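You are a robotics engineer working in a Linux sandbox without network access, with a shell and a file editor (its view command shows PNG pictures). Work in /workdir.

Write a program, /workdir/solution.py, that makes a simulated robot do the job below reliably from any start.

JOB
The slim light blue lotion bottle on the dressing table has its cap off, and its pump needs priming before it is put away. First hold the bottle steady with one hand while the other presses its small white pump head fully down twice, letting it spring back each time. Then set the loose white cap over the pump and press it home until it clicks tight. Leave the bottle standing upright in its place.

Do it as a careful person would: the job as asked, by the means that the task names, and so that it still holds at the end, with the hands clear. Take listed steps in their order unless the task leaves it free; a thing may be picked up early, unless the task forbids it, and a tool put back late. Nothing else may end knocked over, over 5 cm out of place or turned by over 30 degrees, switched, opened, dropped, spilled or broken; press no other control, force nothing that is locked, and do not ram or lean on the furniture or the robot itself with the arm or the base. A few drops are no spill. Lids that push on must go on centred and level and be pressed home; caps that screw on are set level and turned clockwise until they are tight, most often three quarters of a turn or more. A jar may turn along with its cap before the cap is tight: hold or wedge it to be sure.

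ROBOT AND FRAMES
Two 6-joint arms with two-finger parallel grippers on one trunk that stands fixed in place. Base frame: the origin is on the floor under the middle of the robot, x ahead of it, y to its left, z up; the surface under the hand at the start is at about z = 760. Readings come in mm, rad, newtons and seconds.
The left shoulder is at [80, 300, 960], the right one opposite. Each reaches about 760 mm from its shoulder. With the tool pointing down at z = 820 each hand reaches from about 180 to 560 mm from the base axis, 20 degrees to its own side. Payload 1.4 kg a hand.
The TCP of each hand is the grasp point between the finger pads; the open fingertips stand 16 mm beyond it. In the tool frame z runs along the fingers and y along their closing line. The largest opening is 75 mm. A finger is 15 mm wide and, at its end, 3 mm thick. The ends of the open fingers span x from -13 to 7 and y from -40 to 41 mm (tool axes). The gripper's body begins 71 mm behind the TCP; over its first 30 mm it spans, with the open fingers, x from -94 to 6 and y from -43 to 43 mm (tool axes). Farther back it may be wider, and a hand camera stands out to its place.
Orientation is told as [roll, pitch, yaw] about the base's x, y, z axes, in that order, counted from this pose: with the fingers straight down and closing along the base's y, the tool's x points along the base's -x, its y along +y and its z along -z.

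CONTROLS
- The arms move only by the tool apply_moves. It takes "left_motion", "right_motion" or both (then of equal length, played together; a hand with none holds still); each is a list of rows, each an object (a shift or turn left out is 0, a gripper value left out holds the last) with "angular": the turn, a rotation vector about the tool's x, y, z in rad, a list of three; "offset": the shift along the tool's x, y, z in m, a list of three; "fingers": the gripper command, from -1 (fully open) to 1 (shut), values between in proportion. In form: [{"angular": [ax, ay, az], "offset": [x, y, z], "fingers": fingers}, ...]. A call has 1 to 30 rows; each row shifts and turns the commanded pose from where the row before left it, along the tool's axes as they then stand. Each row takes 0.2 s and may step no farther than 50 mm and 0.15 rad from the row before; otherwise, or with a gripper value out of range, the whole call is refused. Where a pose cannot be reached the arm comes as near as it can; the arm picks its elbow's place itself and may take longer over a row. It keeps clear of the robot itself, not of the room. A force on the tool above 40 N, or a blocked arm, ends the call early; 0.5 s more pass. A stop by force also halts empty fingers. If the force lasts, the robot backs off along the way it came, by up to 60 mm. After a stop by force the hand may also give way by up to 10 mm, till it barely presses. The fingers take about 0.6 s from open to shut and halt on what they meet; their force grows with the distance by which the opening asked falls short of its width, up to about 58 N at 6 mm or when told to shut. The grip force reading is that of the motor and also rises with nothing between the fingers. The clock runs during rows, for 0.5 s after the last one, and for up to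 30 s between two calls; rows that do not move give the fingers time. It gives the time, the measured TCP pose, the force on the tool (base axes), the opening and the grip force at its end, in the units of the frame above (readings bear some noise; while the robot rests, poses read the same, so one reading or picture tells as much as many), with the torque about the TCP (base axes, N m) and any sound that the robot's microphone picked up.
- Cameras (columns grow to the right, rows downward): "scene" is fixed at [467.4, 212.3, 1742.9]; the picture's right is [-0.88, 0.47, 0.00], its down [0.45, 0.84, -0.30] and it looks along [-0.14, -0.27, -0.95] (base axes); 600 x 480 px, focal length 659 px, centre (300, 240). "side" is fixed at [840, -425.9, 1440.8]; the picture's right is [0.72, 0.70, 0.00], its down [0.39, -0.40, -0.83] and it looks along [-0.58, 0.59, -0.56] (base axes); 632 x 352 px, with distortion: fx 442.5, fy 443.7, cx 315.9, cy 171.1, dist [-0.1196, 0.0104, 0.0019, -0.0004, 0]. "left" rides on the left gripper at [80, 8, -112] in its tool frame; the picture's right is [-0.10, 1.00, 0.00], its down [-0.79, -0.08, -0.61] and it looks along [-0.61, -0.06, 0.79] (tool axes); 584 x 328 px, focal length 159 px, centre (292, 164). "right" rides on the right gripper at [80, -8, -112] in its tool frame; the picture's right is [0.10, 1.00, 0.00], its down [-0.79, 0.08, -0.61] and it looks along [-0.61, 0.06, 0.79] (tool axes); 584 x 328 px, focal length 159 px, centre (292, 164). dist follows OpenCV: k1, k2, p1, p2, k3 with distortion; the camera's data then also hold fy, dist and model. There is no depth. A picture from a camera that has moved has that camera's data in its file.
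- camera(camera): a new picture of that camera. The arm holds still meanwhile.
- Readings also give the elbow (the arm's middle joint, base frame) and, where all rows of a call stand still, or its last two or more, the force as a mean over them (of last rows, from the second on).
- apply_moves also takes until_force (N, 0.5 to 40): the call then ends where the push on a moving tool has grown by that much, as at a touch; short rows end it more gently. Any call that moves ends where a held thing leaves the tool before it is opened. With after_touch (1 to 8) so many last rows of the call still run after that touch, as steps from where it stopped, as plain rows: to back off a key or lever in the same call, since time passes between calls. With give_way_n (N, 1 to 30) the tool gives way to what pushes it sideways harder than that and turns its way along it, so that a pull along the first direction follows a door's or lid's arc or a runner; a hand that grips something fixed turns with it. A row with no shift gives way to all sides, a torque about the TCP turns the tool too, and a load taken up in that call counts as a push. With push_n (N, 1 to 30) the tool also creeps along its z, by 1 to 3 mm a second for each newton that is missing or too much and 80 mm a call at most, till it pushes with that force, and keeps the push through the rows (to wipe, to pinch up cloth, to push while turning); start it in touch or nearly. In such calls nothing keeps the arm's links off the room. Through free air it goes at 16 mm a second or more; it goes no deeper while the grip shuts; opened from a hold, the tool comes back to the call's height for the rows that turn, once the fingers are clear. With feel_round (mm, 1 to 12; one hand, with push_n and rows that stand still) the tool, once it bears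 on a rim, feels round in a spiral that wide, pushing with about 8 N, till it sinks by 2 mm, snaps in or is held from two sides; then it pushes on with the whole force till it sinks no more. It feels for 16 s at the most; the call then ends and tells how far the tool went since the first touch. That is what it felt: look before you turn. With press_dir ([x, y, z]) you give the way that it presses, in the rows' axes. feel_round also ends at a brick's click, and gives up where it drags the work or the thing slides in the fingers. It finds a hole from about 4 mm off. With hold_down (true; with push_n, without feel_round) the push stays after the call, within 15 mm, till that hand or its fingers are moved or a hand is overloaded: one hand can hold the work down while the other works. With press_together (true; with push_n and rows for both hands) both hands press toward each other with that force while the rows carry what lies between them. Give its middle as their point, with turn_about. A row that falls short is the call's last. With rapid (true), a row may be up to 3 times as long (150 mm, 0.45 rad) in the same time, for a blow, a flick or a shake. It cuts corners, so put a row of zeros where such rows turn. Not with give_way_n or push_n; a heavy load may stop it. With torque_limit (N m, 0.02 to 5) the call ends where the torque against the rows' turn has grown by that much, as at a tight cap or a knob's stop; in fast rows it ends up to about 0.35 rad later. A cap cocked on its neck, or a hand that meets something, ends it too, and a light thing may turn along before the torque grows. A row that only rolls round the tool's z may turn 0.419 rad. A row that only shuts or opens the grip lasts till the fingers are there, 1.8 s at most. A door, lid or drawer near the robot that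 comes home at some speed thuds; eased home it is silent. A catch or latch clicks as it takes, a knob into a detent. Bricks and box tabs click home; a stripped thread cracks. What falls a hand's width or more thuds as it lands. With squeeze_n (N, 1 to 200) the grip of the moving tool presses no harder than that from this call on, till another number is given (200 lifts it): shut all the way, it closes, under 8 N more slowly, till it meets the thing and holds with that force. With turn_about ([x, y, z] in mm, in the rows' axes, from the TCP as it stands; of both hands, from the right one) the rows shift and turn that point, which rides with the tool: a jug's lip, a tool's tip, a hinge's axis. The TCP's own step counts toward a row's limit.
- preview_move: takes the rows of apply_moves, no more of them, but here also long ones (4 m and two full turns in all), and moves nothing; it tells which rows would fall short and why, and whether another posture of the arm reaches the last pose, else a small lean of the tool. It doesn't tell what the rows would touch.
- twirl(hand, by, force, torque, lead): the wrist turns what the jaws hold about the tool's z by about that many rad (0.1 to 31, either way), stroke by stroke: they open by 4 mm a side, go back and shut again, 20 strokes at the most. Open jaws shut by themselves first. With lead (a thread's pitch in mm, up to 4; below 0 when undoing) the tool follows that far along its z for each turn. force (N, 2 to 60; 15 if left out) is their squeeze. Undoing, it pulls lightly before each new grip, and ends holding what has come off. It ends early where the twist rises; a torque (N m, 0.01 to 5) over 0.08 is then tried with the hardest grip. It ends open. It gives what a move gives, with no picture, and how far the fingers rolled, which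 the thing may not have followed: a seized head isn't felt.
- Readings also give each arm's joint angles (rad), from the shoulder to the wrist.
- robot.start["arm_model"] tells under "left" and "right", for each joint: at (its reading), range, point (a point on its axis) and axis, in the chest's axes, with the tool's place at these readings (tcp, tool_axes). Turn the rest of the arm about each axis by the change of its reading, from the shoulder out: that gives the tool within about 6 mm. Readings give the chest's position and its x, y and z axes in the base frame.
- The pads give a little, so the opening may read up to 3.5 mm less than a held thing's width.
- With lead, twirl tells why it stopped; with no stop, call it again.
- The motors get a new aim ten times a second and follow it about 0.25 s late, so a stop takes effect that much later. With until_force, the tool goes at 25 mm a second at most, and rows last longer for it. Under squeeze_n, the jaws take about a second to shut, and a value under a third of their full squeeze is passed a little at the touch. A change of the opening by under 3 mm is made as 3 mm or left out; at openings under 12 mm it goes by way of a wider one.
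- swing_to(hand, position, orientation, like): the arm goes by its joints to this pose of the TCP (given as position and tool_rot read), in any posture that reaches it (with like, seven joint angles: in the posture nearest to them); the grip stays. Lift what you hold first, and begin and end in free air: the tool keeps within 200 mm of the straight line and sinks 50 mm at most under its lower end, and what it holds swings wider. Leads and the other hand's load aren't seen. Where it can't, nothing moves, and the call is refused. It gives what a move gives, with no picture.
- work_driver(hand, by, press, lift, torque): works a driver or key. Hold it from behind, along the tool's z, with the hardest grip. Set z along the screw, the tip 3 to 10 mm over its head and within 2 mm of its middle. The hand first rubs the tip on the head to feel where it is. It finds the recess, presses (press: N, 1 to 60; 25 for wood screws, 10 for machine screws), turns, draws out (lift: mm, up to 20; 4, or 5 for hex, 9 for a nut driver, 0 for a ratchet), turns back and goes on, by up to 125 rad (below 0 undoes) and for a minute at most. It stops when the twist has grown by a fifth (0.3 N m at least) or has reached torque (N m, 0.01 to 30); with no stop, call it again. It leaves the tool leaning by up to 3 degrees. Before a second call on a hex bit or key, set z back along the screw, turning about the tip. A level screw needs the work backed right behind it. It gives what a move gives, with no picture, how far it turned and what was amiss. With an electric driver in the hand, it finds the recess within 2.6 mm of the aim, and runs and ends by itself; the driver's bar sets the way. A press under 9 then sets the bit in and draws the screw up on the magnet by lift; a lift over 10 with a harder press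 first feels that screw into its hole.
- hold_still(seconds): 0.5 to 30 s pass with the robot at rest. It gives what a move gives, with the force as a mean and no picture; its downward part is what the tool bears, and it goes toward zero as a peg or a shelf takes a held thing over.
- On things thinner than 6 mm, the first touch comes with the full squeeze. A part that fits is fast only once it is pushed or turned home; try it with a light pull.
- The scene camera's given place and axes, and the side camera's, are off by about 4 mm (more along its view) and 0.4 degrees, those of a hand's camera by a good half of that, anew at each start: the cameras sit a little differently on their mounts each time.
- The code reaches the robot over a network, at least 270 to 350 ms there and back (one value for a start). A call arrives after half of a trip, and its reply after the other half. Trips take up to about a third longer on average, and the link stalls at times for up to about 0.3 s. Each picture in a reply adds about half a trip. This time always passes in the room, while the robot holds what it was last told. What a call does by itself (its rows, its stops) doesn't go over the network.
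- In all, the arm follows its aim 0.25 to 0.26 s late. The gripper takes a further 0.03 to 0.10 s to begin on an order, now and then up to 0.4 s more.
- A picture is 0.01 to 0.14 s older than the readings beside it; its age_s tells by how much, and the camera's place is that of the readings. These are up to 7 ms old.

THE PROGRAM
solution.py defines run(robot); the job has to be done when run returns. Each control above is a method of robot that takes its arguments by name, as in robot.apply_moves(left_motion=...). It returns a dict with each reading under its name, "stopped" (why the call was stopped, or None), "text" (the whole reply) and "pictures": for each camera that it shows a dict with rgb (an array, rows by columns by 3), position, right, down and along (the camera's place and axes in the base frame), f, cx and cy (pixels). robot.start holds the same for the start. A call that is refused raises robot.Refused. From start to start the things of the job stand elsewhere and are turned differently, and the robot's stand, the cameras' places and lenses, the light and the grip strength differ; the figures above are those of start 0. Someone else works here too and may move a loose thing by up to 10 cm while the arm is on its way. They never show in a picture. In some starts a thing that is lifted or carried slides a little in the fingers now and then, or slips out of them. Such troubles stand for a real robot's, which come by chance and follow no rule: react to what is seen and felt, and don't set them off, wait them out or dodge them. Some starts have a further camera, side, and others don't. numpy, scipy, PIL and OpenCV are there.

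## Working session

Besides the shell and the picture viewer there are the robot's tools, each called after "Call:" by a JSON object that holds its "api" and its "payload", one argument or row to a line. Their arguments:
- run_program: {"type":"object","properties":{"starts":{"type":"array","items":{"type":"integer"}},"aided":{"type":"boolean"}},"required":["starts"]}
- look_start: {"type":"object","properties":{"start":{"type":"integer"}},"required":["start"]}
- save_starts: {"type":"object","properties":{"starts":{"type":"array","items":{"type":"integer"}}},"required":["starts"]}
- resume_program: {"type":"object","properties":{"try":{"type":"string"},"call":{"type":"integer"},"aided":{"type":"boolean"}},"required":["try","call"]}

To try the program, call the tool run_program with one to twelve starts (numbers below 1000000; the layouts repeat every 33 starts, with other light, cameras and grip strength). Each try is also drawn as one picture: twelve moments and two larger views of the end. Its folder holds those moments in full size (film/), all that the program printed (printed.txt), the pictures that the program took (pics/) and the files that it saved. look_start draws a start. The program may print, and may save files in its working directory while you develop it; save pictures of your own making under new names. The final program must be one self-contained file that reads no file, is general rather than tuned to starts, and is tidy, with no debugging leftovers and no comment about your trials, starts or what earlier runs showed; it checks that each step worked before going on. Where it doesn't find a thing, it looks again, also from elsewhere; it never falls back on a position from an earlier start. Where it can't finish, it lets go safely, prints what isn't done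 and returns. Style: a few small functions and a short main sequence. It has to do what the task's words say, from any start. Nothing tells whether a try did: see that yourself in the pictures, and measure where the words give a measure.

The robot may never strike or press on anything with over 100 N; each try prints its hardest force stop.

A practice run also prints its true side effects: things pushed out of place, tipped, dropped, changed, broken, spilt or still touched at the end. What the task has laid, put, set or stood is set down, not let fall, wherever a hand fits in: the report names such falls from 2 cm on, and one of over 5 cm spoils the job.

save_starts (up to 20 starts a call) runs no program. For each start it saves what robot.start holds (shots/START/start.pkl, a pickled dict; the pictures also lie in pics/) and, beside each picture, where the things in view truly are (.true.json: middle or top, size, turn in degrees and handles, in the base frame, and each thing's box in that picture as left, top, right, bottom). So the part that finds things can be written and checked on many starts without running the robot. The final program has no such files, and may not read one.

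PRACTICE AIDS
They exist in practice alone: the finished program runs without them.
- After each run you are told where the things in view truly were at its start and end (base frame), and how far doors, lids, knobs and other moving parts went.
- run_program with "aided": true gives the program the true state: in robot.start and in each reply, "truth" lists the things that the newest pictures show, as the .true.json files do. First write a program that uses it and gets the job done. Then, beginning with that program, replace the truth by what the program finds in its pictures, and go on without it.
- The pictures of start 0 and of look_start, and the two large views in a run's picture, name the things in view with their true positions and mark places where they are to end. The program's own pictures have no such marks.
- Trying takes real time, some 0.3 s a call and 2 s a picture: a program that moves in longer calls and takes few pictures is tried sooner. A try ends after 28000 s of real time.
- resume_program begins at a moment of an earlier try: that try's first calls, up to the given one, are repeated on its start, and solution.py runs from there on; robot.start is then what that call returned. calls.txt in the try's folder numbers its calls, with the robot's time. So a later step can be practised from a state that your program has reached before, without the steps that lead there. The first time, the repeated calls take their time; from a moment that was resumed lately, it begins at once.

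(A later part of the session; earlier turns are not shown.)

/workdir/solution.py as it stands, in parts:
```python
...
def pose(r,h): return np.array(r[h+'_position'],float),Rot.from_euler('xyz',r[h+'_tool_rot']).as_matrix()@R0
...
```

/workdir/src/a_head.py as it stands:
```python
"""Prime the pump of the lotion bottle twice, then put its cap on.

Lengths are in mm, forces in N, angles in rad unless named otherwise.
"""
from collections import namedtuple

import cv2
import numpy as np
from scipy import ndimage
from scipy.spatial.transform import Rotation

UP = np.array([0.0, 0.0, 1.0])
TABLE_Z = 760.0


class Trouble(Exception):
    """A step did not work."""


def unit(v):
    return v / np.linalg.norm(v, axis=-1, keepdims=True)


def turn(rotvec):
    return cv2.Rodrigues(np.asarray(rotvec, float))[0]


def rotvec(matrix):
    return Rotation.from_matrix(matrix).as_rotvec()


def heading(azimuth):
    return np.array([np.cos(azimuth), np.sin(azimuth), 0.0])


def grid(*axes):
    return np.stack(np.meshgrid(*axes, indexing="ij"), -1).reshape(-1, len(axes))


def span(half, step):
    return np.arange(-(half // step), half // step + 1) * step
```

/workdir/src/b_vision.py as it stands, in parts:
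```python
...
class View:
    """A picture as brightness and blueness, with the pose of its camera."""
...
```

View /tmp/m.png

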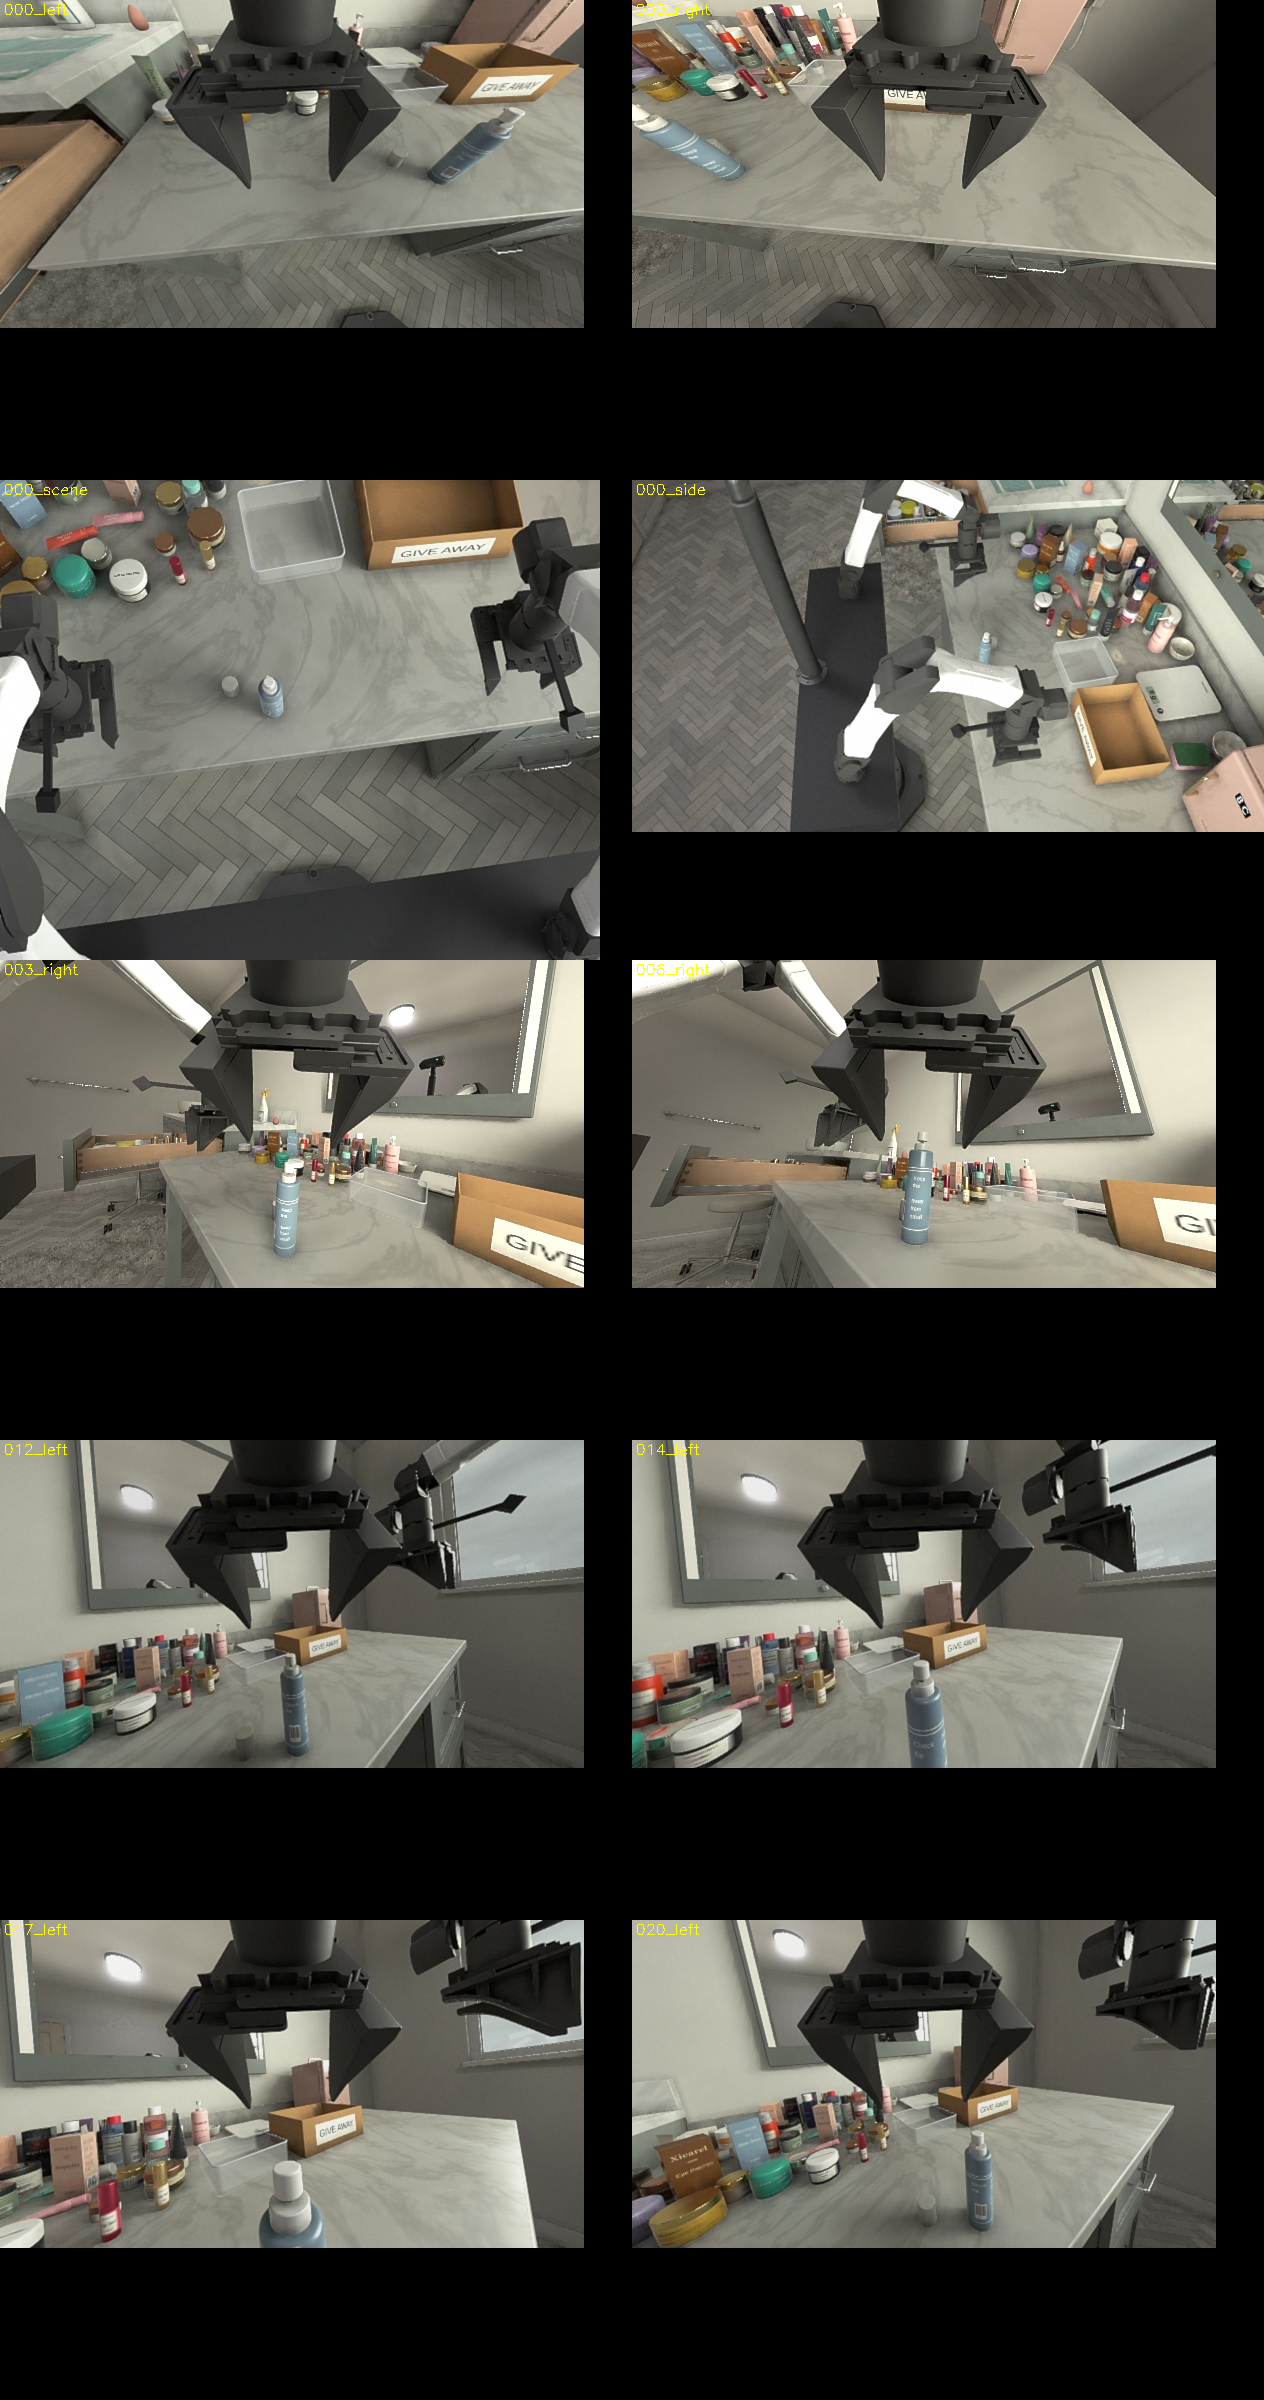

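```bash
cd /workdir; cat > src/c_arm.py <<'EOF'
# ---------------------------------------------------------------- moving

Pose = namedtuple("Pose", "p R")
FINGERS_DOWN = np.diag([-1.0, 1.0, -1.0])
JOINTS = [0, 1, 3, 4, 5, 6]
STIFFNESS = np.array([80, 80, 80, 10, 10, 10]) * 1e3    # N mm per rad
STICKING = np.array([4, 13, 10, 9, 5, 6]) * 1e-3        # how far a joint trails its command


def twist(start, end):
    return np.r_[end.p - start.p, rotvec(end.R @ start.R.T)]


def moved(pose, by):
    return Pose(pose.p + by[:3], turn(by[3:]) @ pose.R)


class Arm:
    """One arm: its kinematics, its commanded pose (aim) and its last readings."""

    def __init__(self, robot, side):
        self.robot, self.side = robot, side
        model = robot.start["arm_model"][side]
        self.zero, self.limits, self.axes, self.points = (
            np.array(model[key], float)[JOINTS] for key in ("at", "range", "axis", "point"))
        self.points += robot.start["chest position"]
        self.flange = Pose(np.add(model["tcp"], robot.start["chest position"]), np.transpose(model["tool_axes"]))
        self.read(robot.start)
        self.aim = self.pose
        self.lag = np.array([-STICKING, STICKING])

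    def read(self, reply):
        self.reply = reply
        rotation = Rotation.from_euler("xyz", reply[self.side + "_tool_rot"]).as_matrix()
        self.pose = Pose(np.array(reply[self.side + "_position"], float), rotation @ FINGERS_DOWN)
        self.angles = np.array(reply[self.side + "_joint angles"])[JOINTS]
        self.force = np.array(reply[self.side + "_wrist_force"])
        self.width = reply[self.side + "_width"]

    def chain(self, angles):
        """The tool's pose and Jacobian at these joint angles."""
        p, R, axes, points = np.zeros(3), np.eye(3), [], []
        for axis, point, angle in zip(self.axes, self.points, angles - self.zero):
            axes.append(R @ axis)
            points.append(R @ point + p)
            step = turn(axis * angle)
            p, R = p + R @ (point - step @ point), R @ step
        tool = Pose(R @ self.flange.p + p, R @ self.flange.R)
        return tool, np.hstack([np.cross(axes, tool.p - points), axes]).T

    def solve(self, goal, angles):
        """Joint angles for a pose, starting from the given ones; None if it is out of reach."""
        for _ in range(15):
            tool, jacobian = self.chain(angles)
            step = np.linalg.solve(jacobian, twist(tool, goal))
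            if np.abs(step).max() < 1e-4:
                return angles
            angles = np.clip(angles + step / max(1, 2 * np.abs(step).max()), *self.limits.T)
        return None

    def play(self, aim, pace=30, still=0, opening=None, **options):
        """Take the aim straight to a new one, by pace mm a row at most."""
        change = twist(self.aim, aim)
        count = int(max(np.linalg.norm(change[:3]), 250 * np.linalg.norm(change[3:])) // pace) + 1
        rows = []
        for k in range(count):
            axes = moved(self.aim, change * k / count).R
            rows.append({"offset": list(change[:3] @ axes / count / 1000), "angular": list(change[3:] @ axes / count)})
        rows += [{} for _ in range(still)]
        if opening is not None:
            rows[0]["fingers"] = 1 - opening / 37.5
        for first in range(0, len(rows), 30):
            self.read(self.robot.apply_moves(**{self.side + "_motion": rows[first:first + 30]}, **options))
            if self.reply["stopped"]:
                self.aim = self.pose
                return False
        self.aim = aim
        return True

    def go(self, goal, within=None, pace=30, **options):
        """Move to a pose. Each joint is led by as much as it last trailed when it went that way."""
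        for _ in range(5):
            angles = self.solve(goal, self.angles)
            if angles is None:
                raise Trouble(f"the {self.side} hand cannot reach its place")
            jacobian = self.chain(angles)[1]
            way = np.linalg.solve(jacobian, twist(self.pose, goal))
            going = np.array([way < -5e-4, way > 5e-4])
            lead = np.where(going.any(0), (self.lag * going).sum(0), self.lag.mean(0))
            q0 = self.angles
            if not self.play(moved(goal, jacobian @ lead), pace, **options):
                raise Trouble(f"the {self.side} hand met something")
            error = twist(self.pose, goal)
            short = np.linalg.solve(jacobian, error)
            DBG("go", self.side, "way", way * 1e3, "short", short * 1e3, "err", error[:3], "lag", self.lag[0] * 1e3, self.lag[1] * 1e3)
            self.lag += going * np.clip(short, -STICKING, STICKING)
            if within is None or np.linalg.norm(error[:3]) < within:
                return

    def look(self):
        return View(self.robot.camera(camera=self.side)["pictures"][self.side])


EOF
cat > dev/dbg.py <<'EOF'
import pickle
np.set_printoptions(precision=1, suppress=True, linewidth=250)
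def DBG(*a):
    with open('log.txt', 'a') as f: print(*a, file=f)
def KEEP(**k):
    with open('keep.pkl', 'ab') as f: pickle.dump(k, f)
def tr(r, n): return [t for t in r['truth'] if t['name'] == n][0]
EOF
cat > dev/e1.py <<'EOF'
def stance(azimuth, tilt, height, back=0, tip=np.zeros(3)):
    R = turn(azimuth * UP) @ turn([0, -tilt, 0]) @ FINGERS_DOWN
    return Pose(height * UP - back * heading(azimuth) - R @ tip, R)

def run(robot):
    rng = np.random.default_rng(0)
    for side, s in (("left", 1), ("right", -1)):
        a = Arm(robot, side); home = a.pose
        a.go(Pose(a.pose.p + [0, 0, 110], a.pose.R))
        for th in (35, 78):
            g = stance(-s * 1.0, np.radians(th), 0); g = Pose(np.array([480, s * 60, 1010.]), g.R)
            DBG('--- long'); a.go(g, 0.6)
            for amp in (30, 10, 3, 3, 1.5, 1.5):
                d = unit(rng.normal(size=3)) * amp; g = Pose(g.p + d, g.R)
                DBG('--- ', amp); a.go(g, 0.6, pace=15)
        a.go(Pose(home.p + [0, 0, 110], home.R))
EOF
cat > mk.sh <<'EOF'
#!/bin/bash
# usage: mk.sh files... (after head, vision, arm)
cd /workdir; cat src/a_head.py dev/dbg.py src/b_vision.py src/c_arm.py "$@" > solution.py; python3 -c "import ast;ast.parse(open('solution.py').read())"
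EOF
chmod +x mk.sh; ./mk.sh dev/e1.py
```

```text
(no output)
```

Call:
{"api": "run_program", "payload": {
  "starts": [1,7],
  "aided": true
}}

```text
start 1: the program ran to its end; ended at 149 s after 127 calls; force stops 0; side effects: none; picture: runs/008_start1/film.png
truly, at the start (base frame, mm): face lotion bottle middle [449.0, 39.0, 818.0], turned 99.0 degrees; face lotion bottle pump middle [449.0, 39.0, 886.0], slid to -0.0 (shut 0.0, open 4.0); face lotion bottle cap middle [490.0, 100.0, 775.0], turned -90.0 degrees; expired clay mask jar lid middle [690.0, 240.0, 798.0], turned -90.0 degrees; honey cream jar lid middle [675.0, 415.0, 797.0], turned -75.0 degrees; expired clay mask jar middle [690.0, 240.0, 781.0], turned -90.0 degrees; honey cream jar middle [675.0, 415.0, 780.0], turned -75.0 degrees; aloe cream jar lid middle [710.0, 330.0, 803.0], turned -15.0 degrees; aloe cream jar middle [710.0, 330.0, 782.0], turned -15.0 degrees; lip balm stick cap middle [690.0, 160.0, 816.0], turned -90.0 degrees; lip balm stick middle [690.0, 160.0, 792.0], turned -90.0 degrees; shea butter jar lid middle [728.0, 389.0, 795.0], turned -16.0 degrees; shea butter jar middle [728.0, 389.0, 779.0], turned -16.0 degrees; give-away box middle [750.0, -270.0, 805.0], turned -92.0 degrees; enzyme mask jar lid middle [752.0, 294.0, 783.0], turned 5.0 degrees; lip balm stick cap middle [710.0, 110.0, 816.0], turned -70.0 degrees
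truly, at the end (base frame, mm): face lotion bottle middle [449.0, 39.0, 818.0], turned 99.0 degrees; face lotion bottle pump middle [449.0, 39.0, 886.0], slid to -0.0 (shut 0.0, open 4.0); face lotion bottle cap middle [490.0, 100.0, 775.0], turned -90.0 degrees; expired clay mask jar lid middle [690.0, 240.0, 798.0], turned -90.0 degrees; honey cream jar lid middle [675.0, 415.0, 797.0], turned -75.0 degrees; aloe cream jar lid middle [710.0, 330.0, 803.0], turned -15.0 degrees; expired clay mask jar middle [690.0, 240.0, 781.0], turned -90.0 degrees; lip balm stick cap middle [690.0, 160.0, 816.0], turned -90.0 degrees; honey cream jar middle [675.0, 415.0, 780.0], turned -75.0 degrees; aloe cream jar middle [710.0, 330.0, 782.0], turned -15.0 degrees; lip balm stick middle [690.0, 160.0, 792.0], turned -90.0 degrees; shea butter jar lid middle [728.0, 389.0, 795.0], turned -16.0 degrees; shea butter jar middle [728.0, 389.0, 779.0], turned -16.0 degrees; lip balm stick cap middle [710.0, 110.0, 816.0], turned -70.0 degrees; give-away box middle [750.0, -270.0, 805.0], turned -92.0 degrees; enzyme mask jar lid middle [752.0, 294.0, 783.0], turned 5.0 degrees
truly, parts that move: face lotion bottle pump slides from 0 (shut) to 4 (open) mm: -0 at the start, -0 to -0 on the way, -0 at the end

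start 7: the program ran to its end; ended at 150 s after 129 calls; force stops 0; side effects: none; picture: runs/008_start7/film.png
truly, at the start (base frame, mm): face lotion bottle middle [550.0, 9.0, 818.0], turned -19.0 degrees; face lotion bottle pump middle [550.0, 9.0, 886.0], slid to -0.0 (shut 0.0, open 4.0); honey cream jar lid middle [625.0, 365.0, 797.0], turned -75.0 degrees; honey cream jar middle [625.0, 365.0, 780.0], turned -75.0 degrees; face lotion bottle cap middle [440.0, 50.0, 775.0], turned -90.0 degrees; aloe cream jar lid middle [660.0, 280.0, 803.0], turned -15.0 degrees; expired clay mask jar lid middle [640.0, 190.0, 798.0], turned -90.0 degrees; aloe cream jar middle [660.0, 280.0, 782.0], turned -15.0 degrees; expired clay mask jar middle [640.0, 190.0, 781.0], turned -90.0 degrees; shea butter jar lid middle [678.0, 339.0, 795.0], turned -16.0 degrees; shea butter jar middle [678.0, 339.0, 779.0], turned -16.0 degrees; sleep cream jar lid middle [660.0, 445.0, 797.0], turned -132.0 degrees; give-away box middle [700.0, -320.0, 805.0], turned -92.0 degrees; lip balm stick cap middle [640.0, 110.0, 816.0], turned -90.0 degrees; sleep cream jar middle [660.0, 445.0, 781.0], turned -132.0 degrees; lip balm stick middle [640.0, 110.0, 792.0], turned -90.0 degrees
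truly, at the end (base frame, mm): face lotion bottle middle [550.0, 9.0, 818.0], turned -19.0 degrees; face lotion bottle pump middle [550.0, 9.0, 886.0], slid to -0.0 (shut 0.0, open 4.0); honey cream jar lid middle [625.0, 365.0, 797.0], turned -75.0 degrees; honey cream jar middle [625.0, 365.0, 780.0], turned -75.0 degrees; aloe cream jar lid middle [660.0, 280.0, 803.0], turned -15.0 degrees; expired clay mask jar lid middle [640.0, 190.0, 798.0], turned -90.0 degrees; face lotion bottle cap middle [440.0, 50.0, 775.0], turned -90.0 degrees; aloe cream jar middle [660.0, 280.0, 782.0], turned -15.0 degrees; expired clay mask jar middle [640.0, 190.0, 781.0], turned -90.0 degrees; shea butter jar lid middle [678.0, 339.0, 795.0], turned -16.0 degrees; lip balm stick cap middle [640.0, 110.0, 816.0], turned -90.0 degrees; shea butter jar middle [678.0, 339.0, 779.0], turned -16.0 degrees; sleep cream jar lid middle [660.0, 445.0, 797.0], turned -132.0 degrees; give-away box middle [700.0, -320.0, 805.0], turned -92.0 degrees; sleep cream jar middle [660.0, 445.0, 781.0], turned -132.0 degrees; lip balm stick middle [640.0, 110.0, 792.0], turned -90.0 degrees
truly, parts that move: face lotion bottle pump slides from 0 (shut) to 4 (open) mm: -0 at the start, -0 to -0 on the way, -0 at the end
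```

```bash
cd /workdir; head -75 runs/008_start1/log.txt | cut -c1-230
```

```text
go left way [   0.    74.2 -548.1  474.    -0.     0. ] short [  3.4 -14.    7.8 -10.8  -0.   -0.6] err [ 0.5 -1.1  2.3] lag [ -4. -13. -10.  -9.  -5.  -6.] [ 4. 13. 10.  9.  5.  6.]
--- long
go left way [ 292.9  323.6 -334.9 -477.6 -364.2 -593.8] short [-3.9  6.7  1.5 -0.1 -4.   1.7] err [ 0.6  1.  -3.5] lag [ -4.  -13.   -2.2  -9.   -5.   -6. ] [ 4.  0. 10.  0.  5.  6.]
go left way [-3.9  6.7  1.5 -0.1 -4.   1.7] short [  1.    5.1 -10.3   6.3   4.8  -2. ] err [0.9 0.  0.4] lag [ -4.  -13.   -0.7  -9.1  -9.   -4.3] [ 0.1  6.7 10.   0.   5.   6. ]
go left way [  1.    5.1 -10.3   6.3   4.8  -2. ] short [-0.1 -2.1 -6.5  3.2 -0.5 -0.1] err [ 0.3 -0.2  2.9] lag [ -3.  -13.   -0.7  -9.1  -4.2  -4.3] [ 0.1 11.9  0.   0.   5.   4. ]
go left way [-0.1 -2.1 -6.5  3.2 -0.5 -0.1] short [ 0.  -2.5  7.  -5.1  1.4 -0.6] err [-0.1  0.3 -0.8] lag [ -3.  -13.   -7.2  -9.1  -4.2  -4.4] [0.  9.8 0.  3.2 4.5 4. ]
go left way [ 0.  -2.5  7.  -5.1  1.4 -0.6] short [ 0.6 -2.4  7.1 -1.5 -1.2  2.8] err [-1.3  0.  -1.1] lag [ -3.  -15.5  -0.2  -9.1  -2.8  -4.4] [ 0.   9.8  0.  -1.8  4.5  4. ]
---  30
go left way [   6.9   96.9 -271.9  176.4    2.1    8.5] short [ 3.5 -2.2 -8.1  5.6 -1.9  1.7] err [-1.3 -1.7  3.3] lag [ -3.  -17.9  -0.2 -10.6  -2.8  -1.6] [ 0.   9.8  7.1 -1.8  3.3  4. ]
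go left way [ 3.5 -2.2 -8.1  5.6 -1.9  1.7] short [-1.  -2.1  8.8 -3.6 -1.1 -4.2] err [-0.2  0.6 -1.5] lag [ -3.  -17.9  -8.3 -10.6  -2.8  -1.6] [3.5 7.5 7.1 3.8 1.4 5.8]
go left way [-1.  -2.1  8.8 -3.6 -1.1 -4.2] short [ 2.1  8.2 -7.3  9.9 -0.4 -3.1] err [-0.9 -0.7 -2.3] lag [ -3.  -20.    0.5 -10.6  -4.   -1.6] [2.4 7.5 7.1 0.1 1.4 1.6]
go left way [ 2.1  8.2 -7.3  9.9 -0.4 -3.1] short [-0.9  1.   2.2 -4.7 -1.3 -0.3] err [ 0.9 -0.2 -0.7] lag [ -0.9 -11.8   0.5  -1.6  -4.4  -4.7] [ 2.4  7.5 -0.2  0.1  1.4  1.6]
go left way [-0.9  1.   2.2 -4.7 -1.3 -0.3] short [ 0.2  1.2  1.9 -4.3 -1.8 -1.1] err [ 0.6 -0.7 -0.7] lag [ -0.9 -11.8   2.7  -1.6  -4.4  -5. ] [ 1.5  8.5 -0.2 -4.6  1.4  1.6]
---  10
go left way [ 14.8  46.5 -95.7  44.1   5.9  12. ] short [  1.7   4.5 -20.3  14.5   3.    5.1] err [-0.5 -0.3  3.1] lag [ -0.7 -11.8   2.7  -6.   -6.2  -5. ] [ 1.5  9.7  1.7 -4.6  1.4  1.6]
go left way [  1.7   4.5 -20.3  14.5   3.    5.1] short [  1.1   3.1 -14.6  10.3  -2.    1.3] err [-0.6 -0.7  2.4] lag [ -0.7 -11.8  -7.3  -6.   -6.2  -5. ] [ 3.2 14.2  1.7  4.4  4.4  6.6]
go left way [  1.1   3.1 -14.6  10.3  -2.    1.3] short [ -2.1  -8.7  14.  -13.1  -0.3  -3.6] err [1.  0.8 0.8] lag [ -0.7 -11.8 -17.3  -6.   -6.2  -5. ] [ 4.4 17.3  1.7 13.4  2.4  7.9]
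go left way [ -2.1  -8.7  14.  -13.1  -0.3  -3.6] short [-0.9 -2.7 -1.5  5.6 -0.1  3. ] err [-1.   0.9  1.3] lag [ -0.7 -11.8  -7.3  -6.   -6.4  -5. ] [2.3 8.7 1.7 4.4 2.4 4.3]
go left way [-0.9 -2.7 -1.5  5.6 -0.1  3. ] short [ 0.9 -2.4 -0.2 -1.7 -0.3 -3.8] err [ 0.1 -0.4  1.4] lag [ -1.6 -14.5  -7.3  -0.4  -6.4  -2. ] [2.3 8.7 0.2 4.4 2.4 4.3]
---  3
go left way [-4.6  3.3 -4.7 -1.4 -3.1 -8.7] short [-4.2 -2.9  6.4 -3.   3.9 -1.2] err [ 1.1  2.6 -0.5] lag [ -0.6 -16.9  -7.5  -0.4  -6.4  -2. ] [2.3 8.7 0.2 2.7 2.4 0.5]
go left way [-4.2 -2.9  6.4 -3.   3.9 -1.2] short [ 2.4  4.5 -4.3  1.7  1.1 -0.2] err [-0.  -1.1 -0.9] lag [ -4.6 -16.9  -1.1  -3.4  -2.5  -3.2] [2.3 5.8 0.2 2.7 2.4 0.5]
go left way [ 2.4  4.5 -4.3  1.7  1.1 -0.2] short [ 0.3  4.7 -1.4 -5.2 -0.7  0.8] err [ 1.4 -1.  -1.3] lag [ -2.2 -12.4  -1.1  -1.6  -2.5  -3.4] [ 2.3  5.8 -4.1  2.7  3.5  0.5]
go left way [ 0.3  4.7 -1.4 -5.2 -0.7  0.8] short [-0.2 -3.5  0.4 -4.6 -0.5  0.4] err [ 0.6 -0.3  2. ] lag [ -2.2 -12.4  -2.5  -1.6  -2.5  -3.4] [ 2.6 10.5 -4.1 -2.4  2.9  0.5]
go left way [-0.2 -3.5  0.4 -4.6 -0.5  0.4] short [-0.3 -1.1  1.3  4.1 -1.4  0.1] err [-1.1  0.5 -0.2] lag [ -2.2 -12.4  -2.1  -6.2  -3.   -3.4] [ 2.6  7.  -4.1 -2.4  2.9  1. ]
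---  3
go left way [  5.1 -12.8  20.3  -4.6   1.4   5. ] short [ 2.8 -0.8  9.  -2.9  1.2  4. ] err [-1.3 -0.8 -2.3] lag [ -2.2 -13.5  -2.1  -2.1  -3.   -3.4] [ 2.6  7.  -4.1 -2.4  2.9  1. ]
go left way [ 2.8 -0.8  9.  -2.9  1.2  4. ] short [-1.7  2.3 -3.3  4.7 -0.2  0.9] err [ 0.   0.9 -0.4] lag [ -2.2 -14.3  -2.1  -5.   -3.   -3.4] [ 5.4  7.   4.9 -2.4  4.1  5. ]
go left way [-1.7  2.3 -3.3  4.7 -0.2  0.9] short [ 1.6 -1.3 -2.4  2.  -0.7 -2.2] err [-0.6 -0.6  1.3] lag [ -2.2 -11.9  -2.1  -0.3  -3.   -3.4] [ 3.7  7.   1.5 -2.4  3.9  5.8]
go left way [ 1.6 -1.3 -2.4  2.  -0.7 -2.2] short [-1.   3.3  2.2  3.9  0.  -1.1] err [-0.5  0.9 -2.6] lag [ -0.6 -11.9  -4.5  -0.3  -3.   -3.4] [ 3.7  5.6  1.5 -0.5  3.9  3.6]
go left way [-1.   3.3  2.2  3.9  0.  -1.1] short [ 2.3  1.2  0.3 -5.9 -0.2  0.6] err [ 0.6 -1.6 -0.1] lag [-0.6 -8.6 -2.4 -0.3 -3.  -4.5] [2.7 5.6 1.5 3.4 3.9 3.6]
---  1.5
go left way [  3.9  -7.5  17.5 -14.8   0.6   2.1] short [-0.2 -5.4  6.4 -6.8 -1.8 -0.1] err [ 0.1 -0.3  1.2] lag [ 1.7 -8.6 -2.4 -0.3 -3.  -3.8] [ 2.7  6.8  1.9 -2.4  3.9  3.6]
go left way [-0.2 -5.4  6.4 -6.8 -1.8 -0.1] short [ -0.    4.  -12.4   6.6  -0.8   0.5] err [ 0.4 -0.4  1.6] lag [  1.7 -14.   -2.4  -7.1  -3.   -3.8] [ 2.5  6.8  8.3 -2.4  2.1  3.5]
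go left way [ -0.    4.  -12.4   6.6  -0.8   0.5] short [ -0.1   1.7 -11.3   8.9   1.8   0.2] err [-0.1  0.4  2.1] lag [  1.7 -10.   -2.4  -0.5  -3.8  -3.8] [ 2.5  6.8 -1.7 -2.4  2.1  3.5]
go left way [ -0.1   1.7 -11.3   8.9   1.8   0.2] short [ 1.3  1.4  1.3  2.7  1.  -0.5] err [-0.8 -0.1 -1.3] lag [  1.7 -10.  -12.4  -0.5  -1.9  -3.8] [ 2.5  8.5 -1.7  6.5  2.1  3.6]
go left way [ 1.3  1.4  1.3  2.7  1.  -0.5] short [ 0.  -4.3  3.6 -6.2 -2.1  0.3] err [ 0.3 -0.6  1.5] lag [  1.7 -10.  -11.1  -0.5  -1.9  -3.8] [ 2.5  9.8 -1.7  9.3  3.1  3.6]
---  1.5
go left way [  2.9  -9.5  14.2 -12.4  -0.6   2.9] short [ 2.5 -5.4 -0.2 -3.3  2.1  0.4] err [-0.2 -0.9  2.9] lag [  1.7 -10.  -11.1  -0.5  -1.9  -3.5] [2.5 5.6 1.9 3.  1.  3.6]
go left way [ 2.5 -5.4 -0.2 -3.3  2.1  0.4] short [ 0.2  3.6 -4.5  5.2  1.  -1.1] err [-0.2  0.2 -0.7] lag [  1.7 -15.4 -11.1  -3.8   0.2  -3.5] [5.  5.6 1.7 3.  1.  4. ]
go left way [ 0.2  3.6 -4.5  5.2  1.  -1.1] short [ 1.7  1.2 -2.1  5.4  2.9  4.2] err [-1.1 -0.  -0.4] lag [  1.7 -11.8 -11.1   1.3   0.2  -3.5] [5.2 5.6 1.7 3.  1.9 4. ]
go left way [ 1.7  1.2 -2.1  5.4  2.9  4.2] short [-0.6 -1.1  8.  -4.8 -3.9 -1.1] err [-0.3 -0.2 -1.5] lag [  1.7 -11.8 -13.1   1.3   0.2   0.7] [5.2 6.7 1.7 8.4 4.9 4. ]
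go left way [-0.6 -1.1  8.  -4.8 -3.9 -1.1] short [-1.2  3.4 -7.9  4.4 -4.2 -2.6] err [ 0.3 -0.2  0.7] lag [  1.7 -11.8  -5.2   1.3   0.2   0.7] [4.6 5.6 1.7 3.6 1.  3. ]
--- long
go left way [ -140.7   129.5   790.6 -1832.7  -264.6   533.3] short [ -3.3 -14.3  15.5 -14.4  -1.    7.8] err [-2.1  1.9  2.8] lag [ 0.5 -8.4 -5.2  5.7 -4.1 -1.9] [ 4.6  5.6 -6.2  3.6  1.   3. ]
go left way [ -3.3 -14.3  15.5 -14.4  -1.    7.8] short [ 0.7 -3.8  3.1 -3.6  1.  -5.6] err [-0.3  0.1  1.1] lag [-2.8 -8.4 -5.2 -3.3 -5.  -1.9] [ 4.6 -7.4  3.8  3.6  1.   9. ]
go left way [ 0.7 -3.8  3.1 -3.6  1.  -5.6] short [-1.9  3.8 -1.6 -1.7  1.4 -2.6] err [ 1.4  0.8 -0.8] lag [ -2.1 -12.2  -5.2  -6.9  -4.   -1.9] [ 4.6 -7.4  6.9  3.6  1.   3.3]
go left way [-1.9  3.8 -1.6 -1.7  1.4 -2.6] short [1.1 2.3 0.5 1.7 1.2 1.3] err [-0.3 -0.3 -1.6] lag [-2.1 -8.3 -5.2 -8.6 -4.  -4.5] [ 2.7 -7.4  5.4  3.6  2.4  3.3]
go left way [1.1 2.3 0.5 1.7 1.2 1.3] short [ 0.3  3.   0.  -1.2  1.3  1.4] err [ 0.3 -0.1 -1.2] lag [-1.  -8.3 -4.6 -6.9 -4.  -3.2] [ 2.7 -5.2  5.4  3.6  3.6  3.3]
---  30
go left way [-82.1  23.  -15.3  15.7 -77.7 -30.5] short [-1.  13.6 -6.5  3.1 -3.7 -6.2] err [ 1.6 -0.2 -3.9] lag [-1.  -8.3 -4.6 -6.9 -4.  -3.2] [ 2.9 -2.1  5.4  2.4  4.9  4.7]
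go left way [-1.  13.6 -6.5  3.1 -3.7 -6.2] short [ 1.3 -1.6  1.5 -1.9  5.7  5.4] err [ 0.  -0.1  0.3] lag [ -2.1  -8.3 -11.2  -6.9  -7.8  -9.2] [ 2.9 10.9  5.4  5.5  4.9  4.7]
---  10
go left way [  6.9  28.1 -44.2  12.7  11.1   7.5] short [ 0.8  3.2  0.4 -2.8 -4.4  2.2] err [-0.5 -0.9 -1. ] lag [-0.7 -8.3 -9.6 -6.9 -2.8 -3.8] [2.9 9.3 5.4 3.6 4.9 4.7]
go left way [ 0.8  3.2  0.4 -2.8 -4.4  2.2] short [ 0.3 -2.8  1.2  3.1  2.7 -2.4] err [-0.3  0.4  0.1] lag [-0.7 -8.3 -9.2 -6.9 -2.8 -3.8] [ 3.7 12.4  5.4  0.8  0.4  6.9]
---  3
go left way [-1.8  8.2 -4.1 -2.   0.7 -3.2] short [ 2.3 -1.8  0.5  1.3 -1.4  5.7] err [-1.2 -1.2  0.4] lag [-0.7 -8.3 -9.2 -3.8 -0.  -3.8] [4.1 9.7 5.4 0.8 0.4 4.5]
go left way [ 2.3 -1.8  0.5  1.3 -1.4  5.7] short [-0.5 -0.7  2.4  0.6  0.1 -4.5] err [-0.3  0.5 -0.8] lag [ 1.5 -8.3 -8.7 -2.5 -0.   1.9] [ 4.1  7.9  5.4  0.8 -0.9  4.5]
go left way [-0.5 -0.7  2.4  0.6  0.1 -4.5] short [ 0.6 -1.2 -3.8  2.2 -1.1 -4.7] err [ 0.4 -0.4  1.7] lag [ 1.5 -9.1 -8.7 -2.5  0.1  1.9] [ 3.5  7.9  7.8  1.3 -0.9 -0.1]
go left way [ 0.6 -1.2 -3.8  2.2 -1.1 -4.7] short [-1.7 -0.8 -0.1  2.9  0.8 -3.6] err [ 0.3  1.  -0.2] lag [  2.2 -10.3  -8.7  -2.5   0.1  -2.7] [ 3.5  7.9  4.   3.5 -0.9 -0.1]
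go left way [-1.7 -0.8 -0.1  2.9  0.8 -3.6] short [ 1.4 -0.3 -1.2 -0.9  1.9  3.6] err [ 0.1 -0.6  0.7] lag [  2.2 -11.   -8.8  -2.5   0.9  -6.4] [ 1.8  7.9  4.   6.4 -0.9 -0.1]
---  3
go left way [ 6.6 -9.2  7.3 -1.8  6.9  5.5] short [ 3.2  0.7  2.6 -4.9  4.4  6.9] err [-0.4 -1.1 -0.6] lag [  3.6 -11.4  -8.8  -2.5   0.9  -2.8] [ 1.8  7.9  4.   5.5  1.  -0.1]
go left way [ 3.2  0.7  2.6 -4.9  4.4  6.9] short [-1.8 -0.2 -3.6  4.5 -4.2  3.9] err [-0.   0.2  0.9] lag [  3.6 -10.6  -8.8  -7.5   0.9  -2.8] [5.  7.9 6.7 5.5 5.4 5.9]
go left way [-1.8 -0.2 -3.6  4.5 -4.2  3.9] short [-0.8 -0.8 -2.7 -2.9 -2.8 -4.8] err [ 0.8 -0.   2.1] lag [  3.6 -10.6  -8.8  -3.    0.9  -2.8] [3.2 7.6 3.1 5.5 1.2 9.9]
go left way [-0.8 -0.8 -2.7 -2.9 -2.8 -4.8] short [ 0.6 -0.9  3.  -1.9  2.6  0.8] err [-0.3  0.1 -0.5] lag [  2.8 -10.6 -11.5  -3.   -1.9  -2.8] [3.2 7.6 3.1 2.6 1.2 5. ]
go left way [ 0.6 -0.9  3.  -1.9  2.6  0.8] short [-1.3  2.1  3.2 -2.7 -1.2  0.9] err [-0.2  0.5 -1.7] lag [  3.4 -11.6  -8.4  -4.9   0.7  -1.9] [3.2 7.6 3.1 2.6 1.2 5. ]
---  1.5
go left way [ 0.5 -2.2  9.6 -5.2  0.5  1.5] short [ 0.8 -0.2 -0.3 -0.2  1.1 -2.7] err [ 0.1 -0.2  0.2] lag [ 3.4 -9.5 -8.4 -7.5  0.7 -1.9] [ 1.9  7.6  6.3  2.6 -0.   5.9]
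---  1.5
go left way [-1.2  2.1 -6.7  4.4 -0.9 -3.4] short [-1.8  1.3 -6.5  1.2 -2.  -0.6] err [1.4 0.3 1.9] lag [ 3.4 -9.7 -8.4 -7.7  0.7 -1.9] [ 1.9  7.6  6.   2.6 -0.   3.3]
go left way [-1.8  1.3 -6.5  1.2 -2.  -0.6] short [-0.4 -0.1  2.6 -2.9 -0.5  0.6] err [-0.3  0.2 -0.5] lag [  1.6  -9.7 -15.   -7.7  -1.3  -2.5] [ 1.9  8.9  6.   3.8 -0.   3.3]
go left way [-377.1  826.1 -918.7 1337.7  676.   459.1] short [-5.3  0.7  4.6 -1.3  3.   1.7] err [-0.6  2.2 -1.2] lag [  1.3  -9.7 -12.3  -7.7  -1.8  -2. ] [ 1.9  8.8  6.   0.9 -0.   3.3]
go right way [   0.    69.3 -540.5  471.2   -0.     0. ] short [  1.  -11.4   4.4  -7.   -0.1  -1. ] err [0.4 0.3 2.4] lag [ -4. -13. -10.  -9.  -5.  -6.] [ 4. 13. 10.  9.  5.  6.]
--- long
```

```bash
cd /workdir; cat > dev/e2.py <<'EOF'
def stance(azimuth, tilt, height, back=0, tip=np.zeros(3)):
    R = turn(azimuth * UP) @ turn([0, -tilt, 0]) @ FINGERS_DOWN
    return Pose(height * UP - back * heading(azimuth) - R @ tip, R)

def run(robot):
    a = Arm(robot, "left"); home = a.pose
    a.play(Pose(a.pose.p + [0, 0, 110], a.pose.R))
    g = stance(-1.0, np.radians(45), 0); g = Pose(np.array([480, 60, 1010.]), g.R)
    a.play(g); q0 = a.solve(g, a.angles); J = a.chain(q0)[1]
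    def rep(tag):
        DBG(tag, 'cmd', a.aim.p - g.p, 'pos', a.pose.p - g.p, 'qc', np.linalg.solve(J, twist(g, a.aim)) * 1e3, 'q', np.linalg.solve(J, twist(g, a.pose)) * 1e3, 'qr', (a.angles - q0) * 1e3, 'F', a.force, a.reply['t'])
    rep('arr')
    for i in range(5): a.play(a.aim); rep('still')
    for i in range(2): a.read(robot.hold_still(seconds=2)); rep('hold')
    for s in (-1, 1):
        for i in range(14): a.play(Pose(a.aim.p + s * UP, a.aim.R)); rep('z')
    for s in (-1, 1):
        for i in range(10): a.play(Pose(a.aim.p + s * heading(0.57), a.aim.R)); rep('y')
    for i in range(4):
        a.play(Pose(g.p + 15 * UP, g.R)); rep('up'); a.play(g, pace=5); rep('down')
    DBG(a.reply['text'])
EOF
./mk.sh dev/e2.py
```

```text
(no output)
```

Call:
{"api": "run_program", "payload": {
  "starts": [1],
  "aided": true
}}

```text
start 1: the program ran to its end; ended at 77 s after 65 calls; force stops 0; side effects: none; picture: runs/009_start1/film.png
truly, at the start (base frame, mm): face lotion bottle middle [449.0, 39.0, 818.0], turned 99.0 degrees; face lotion bottle pump middle [449.0, 39.0, 886.0], slid to -0.0 (shut 0.0, open 4.0); face lotion bottle cap middle [490.0, 100.0, 775.0], turned -90.0 degrees; expired clay mask jar lid middle [690.0, 240.0, 798.0], turned -90.0 degrees; honey cream jar lid middle [675.0, 415.0, 797.0], turned -75.0 degrees; expired clay mask jar middle [690.0, 240.0, 781.0], turned -90.0 degrees; honey cream jar middle [675.0, 415.0, 780.0], turned -75.0 degrees; aloe cream jar lid middle [710.0, 330.0, 803.0], turned -15.0 degrees; aloe cream jar middle [710.0, 330.0, 782.0], turned -15.0 degrees; lip balm stick cap middle [690.0, 160.0, 816.0], turned -90.0 degrees; lip balm stick middle [690.0, 160.0, 792.0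], turned -90.0 degrees; shea butter jar lid middle [728.0, 389.0, 795.0], turned -16.0 degrees; shea butter jar middle [728.0, 389.0, 779.0], turned -16.0 degrees; give-away box middle [750.0, -270.0, 805.0], turned -92.0 degrees; enzyme mask jar lid middle [752.0, 294.0, 783.0], turned 5.0 degrees; lip balm stick cap middle [710.0, 110.0, 816.0], turned -70.0 degrees
truly, at the end (base frame, mm): face lotion bottle middle [449.0, 39.0, 818.0], turned 99.0 degrees; face lotion bottle pump middle [449.0, 39.0, 886.0], slid to -0.0 (shut 0.0, open 4.0); face lotion bottle cap middle [490.0, 100.0, 775.0], turned -90.0 degrees; lip balm stick cap middle [690.0, 160.0, 816.0], turned -90.0 degrees; lip balm stick cap middle [710.0, 110.0, 816.0], turned -70.0 degrees; lip balm stick middle [690.0, 160.0, 792.0], turned -90.0 degrees; lip balm stick middle [710.0, 110.0, 792.0], turned -70.0 degrees; expired clay mask jar lid middle [690.0, 240.0, 798.0], turned -90.0 degrees; cooling gel jar lid middle [767.0, 107.0, 798.0], turned -22.0 degrees; give-away box middle [750.0, -270.0, 805.0], turned -92.0 degrees; square bin middle [740.0, -30.0, 787.0], turned -87.0 degrees; expired clay mask jar middle [690.0, 240.0, 781.0], turned -90.0 degrees; cooling gel jar middle [767.0, 107.0, 780.0], turned -22.0 degrees; lip salve pot lid middle [755.0, 180.0, 777.0], turned -60.0 degrees; travel bottle cap middle [820.0, 120.0, 835.0], turned -90.0 degrees; lip salve pot middle [755.0, 180.0, 769.0], turned -60.0 degrees
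truly, parts that move: face lotion bottle pump slides from 0 (shut) to 4 (open) mm: -0 at the start, -0 to -0 on the way, -0 at the end
```

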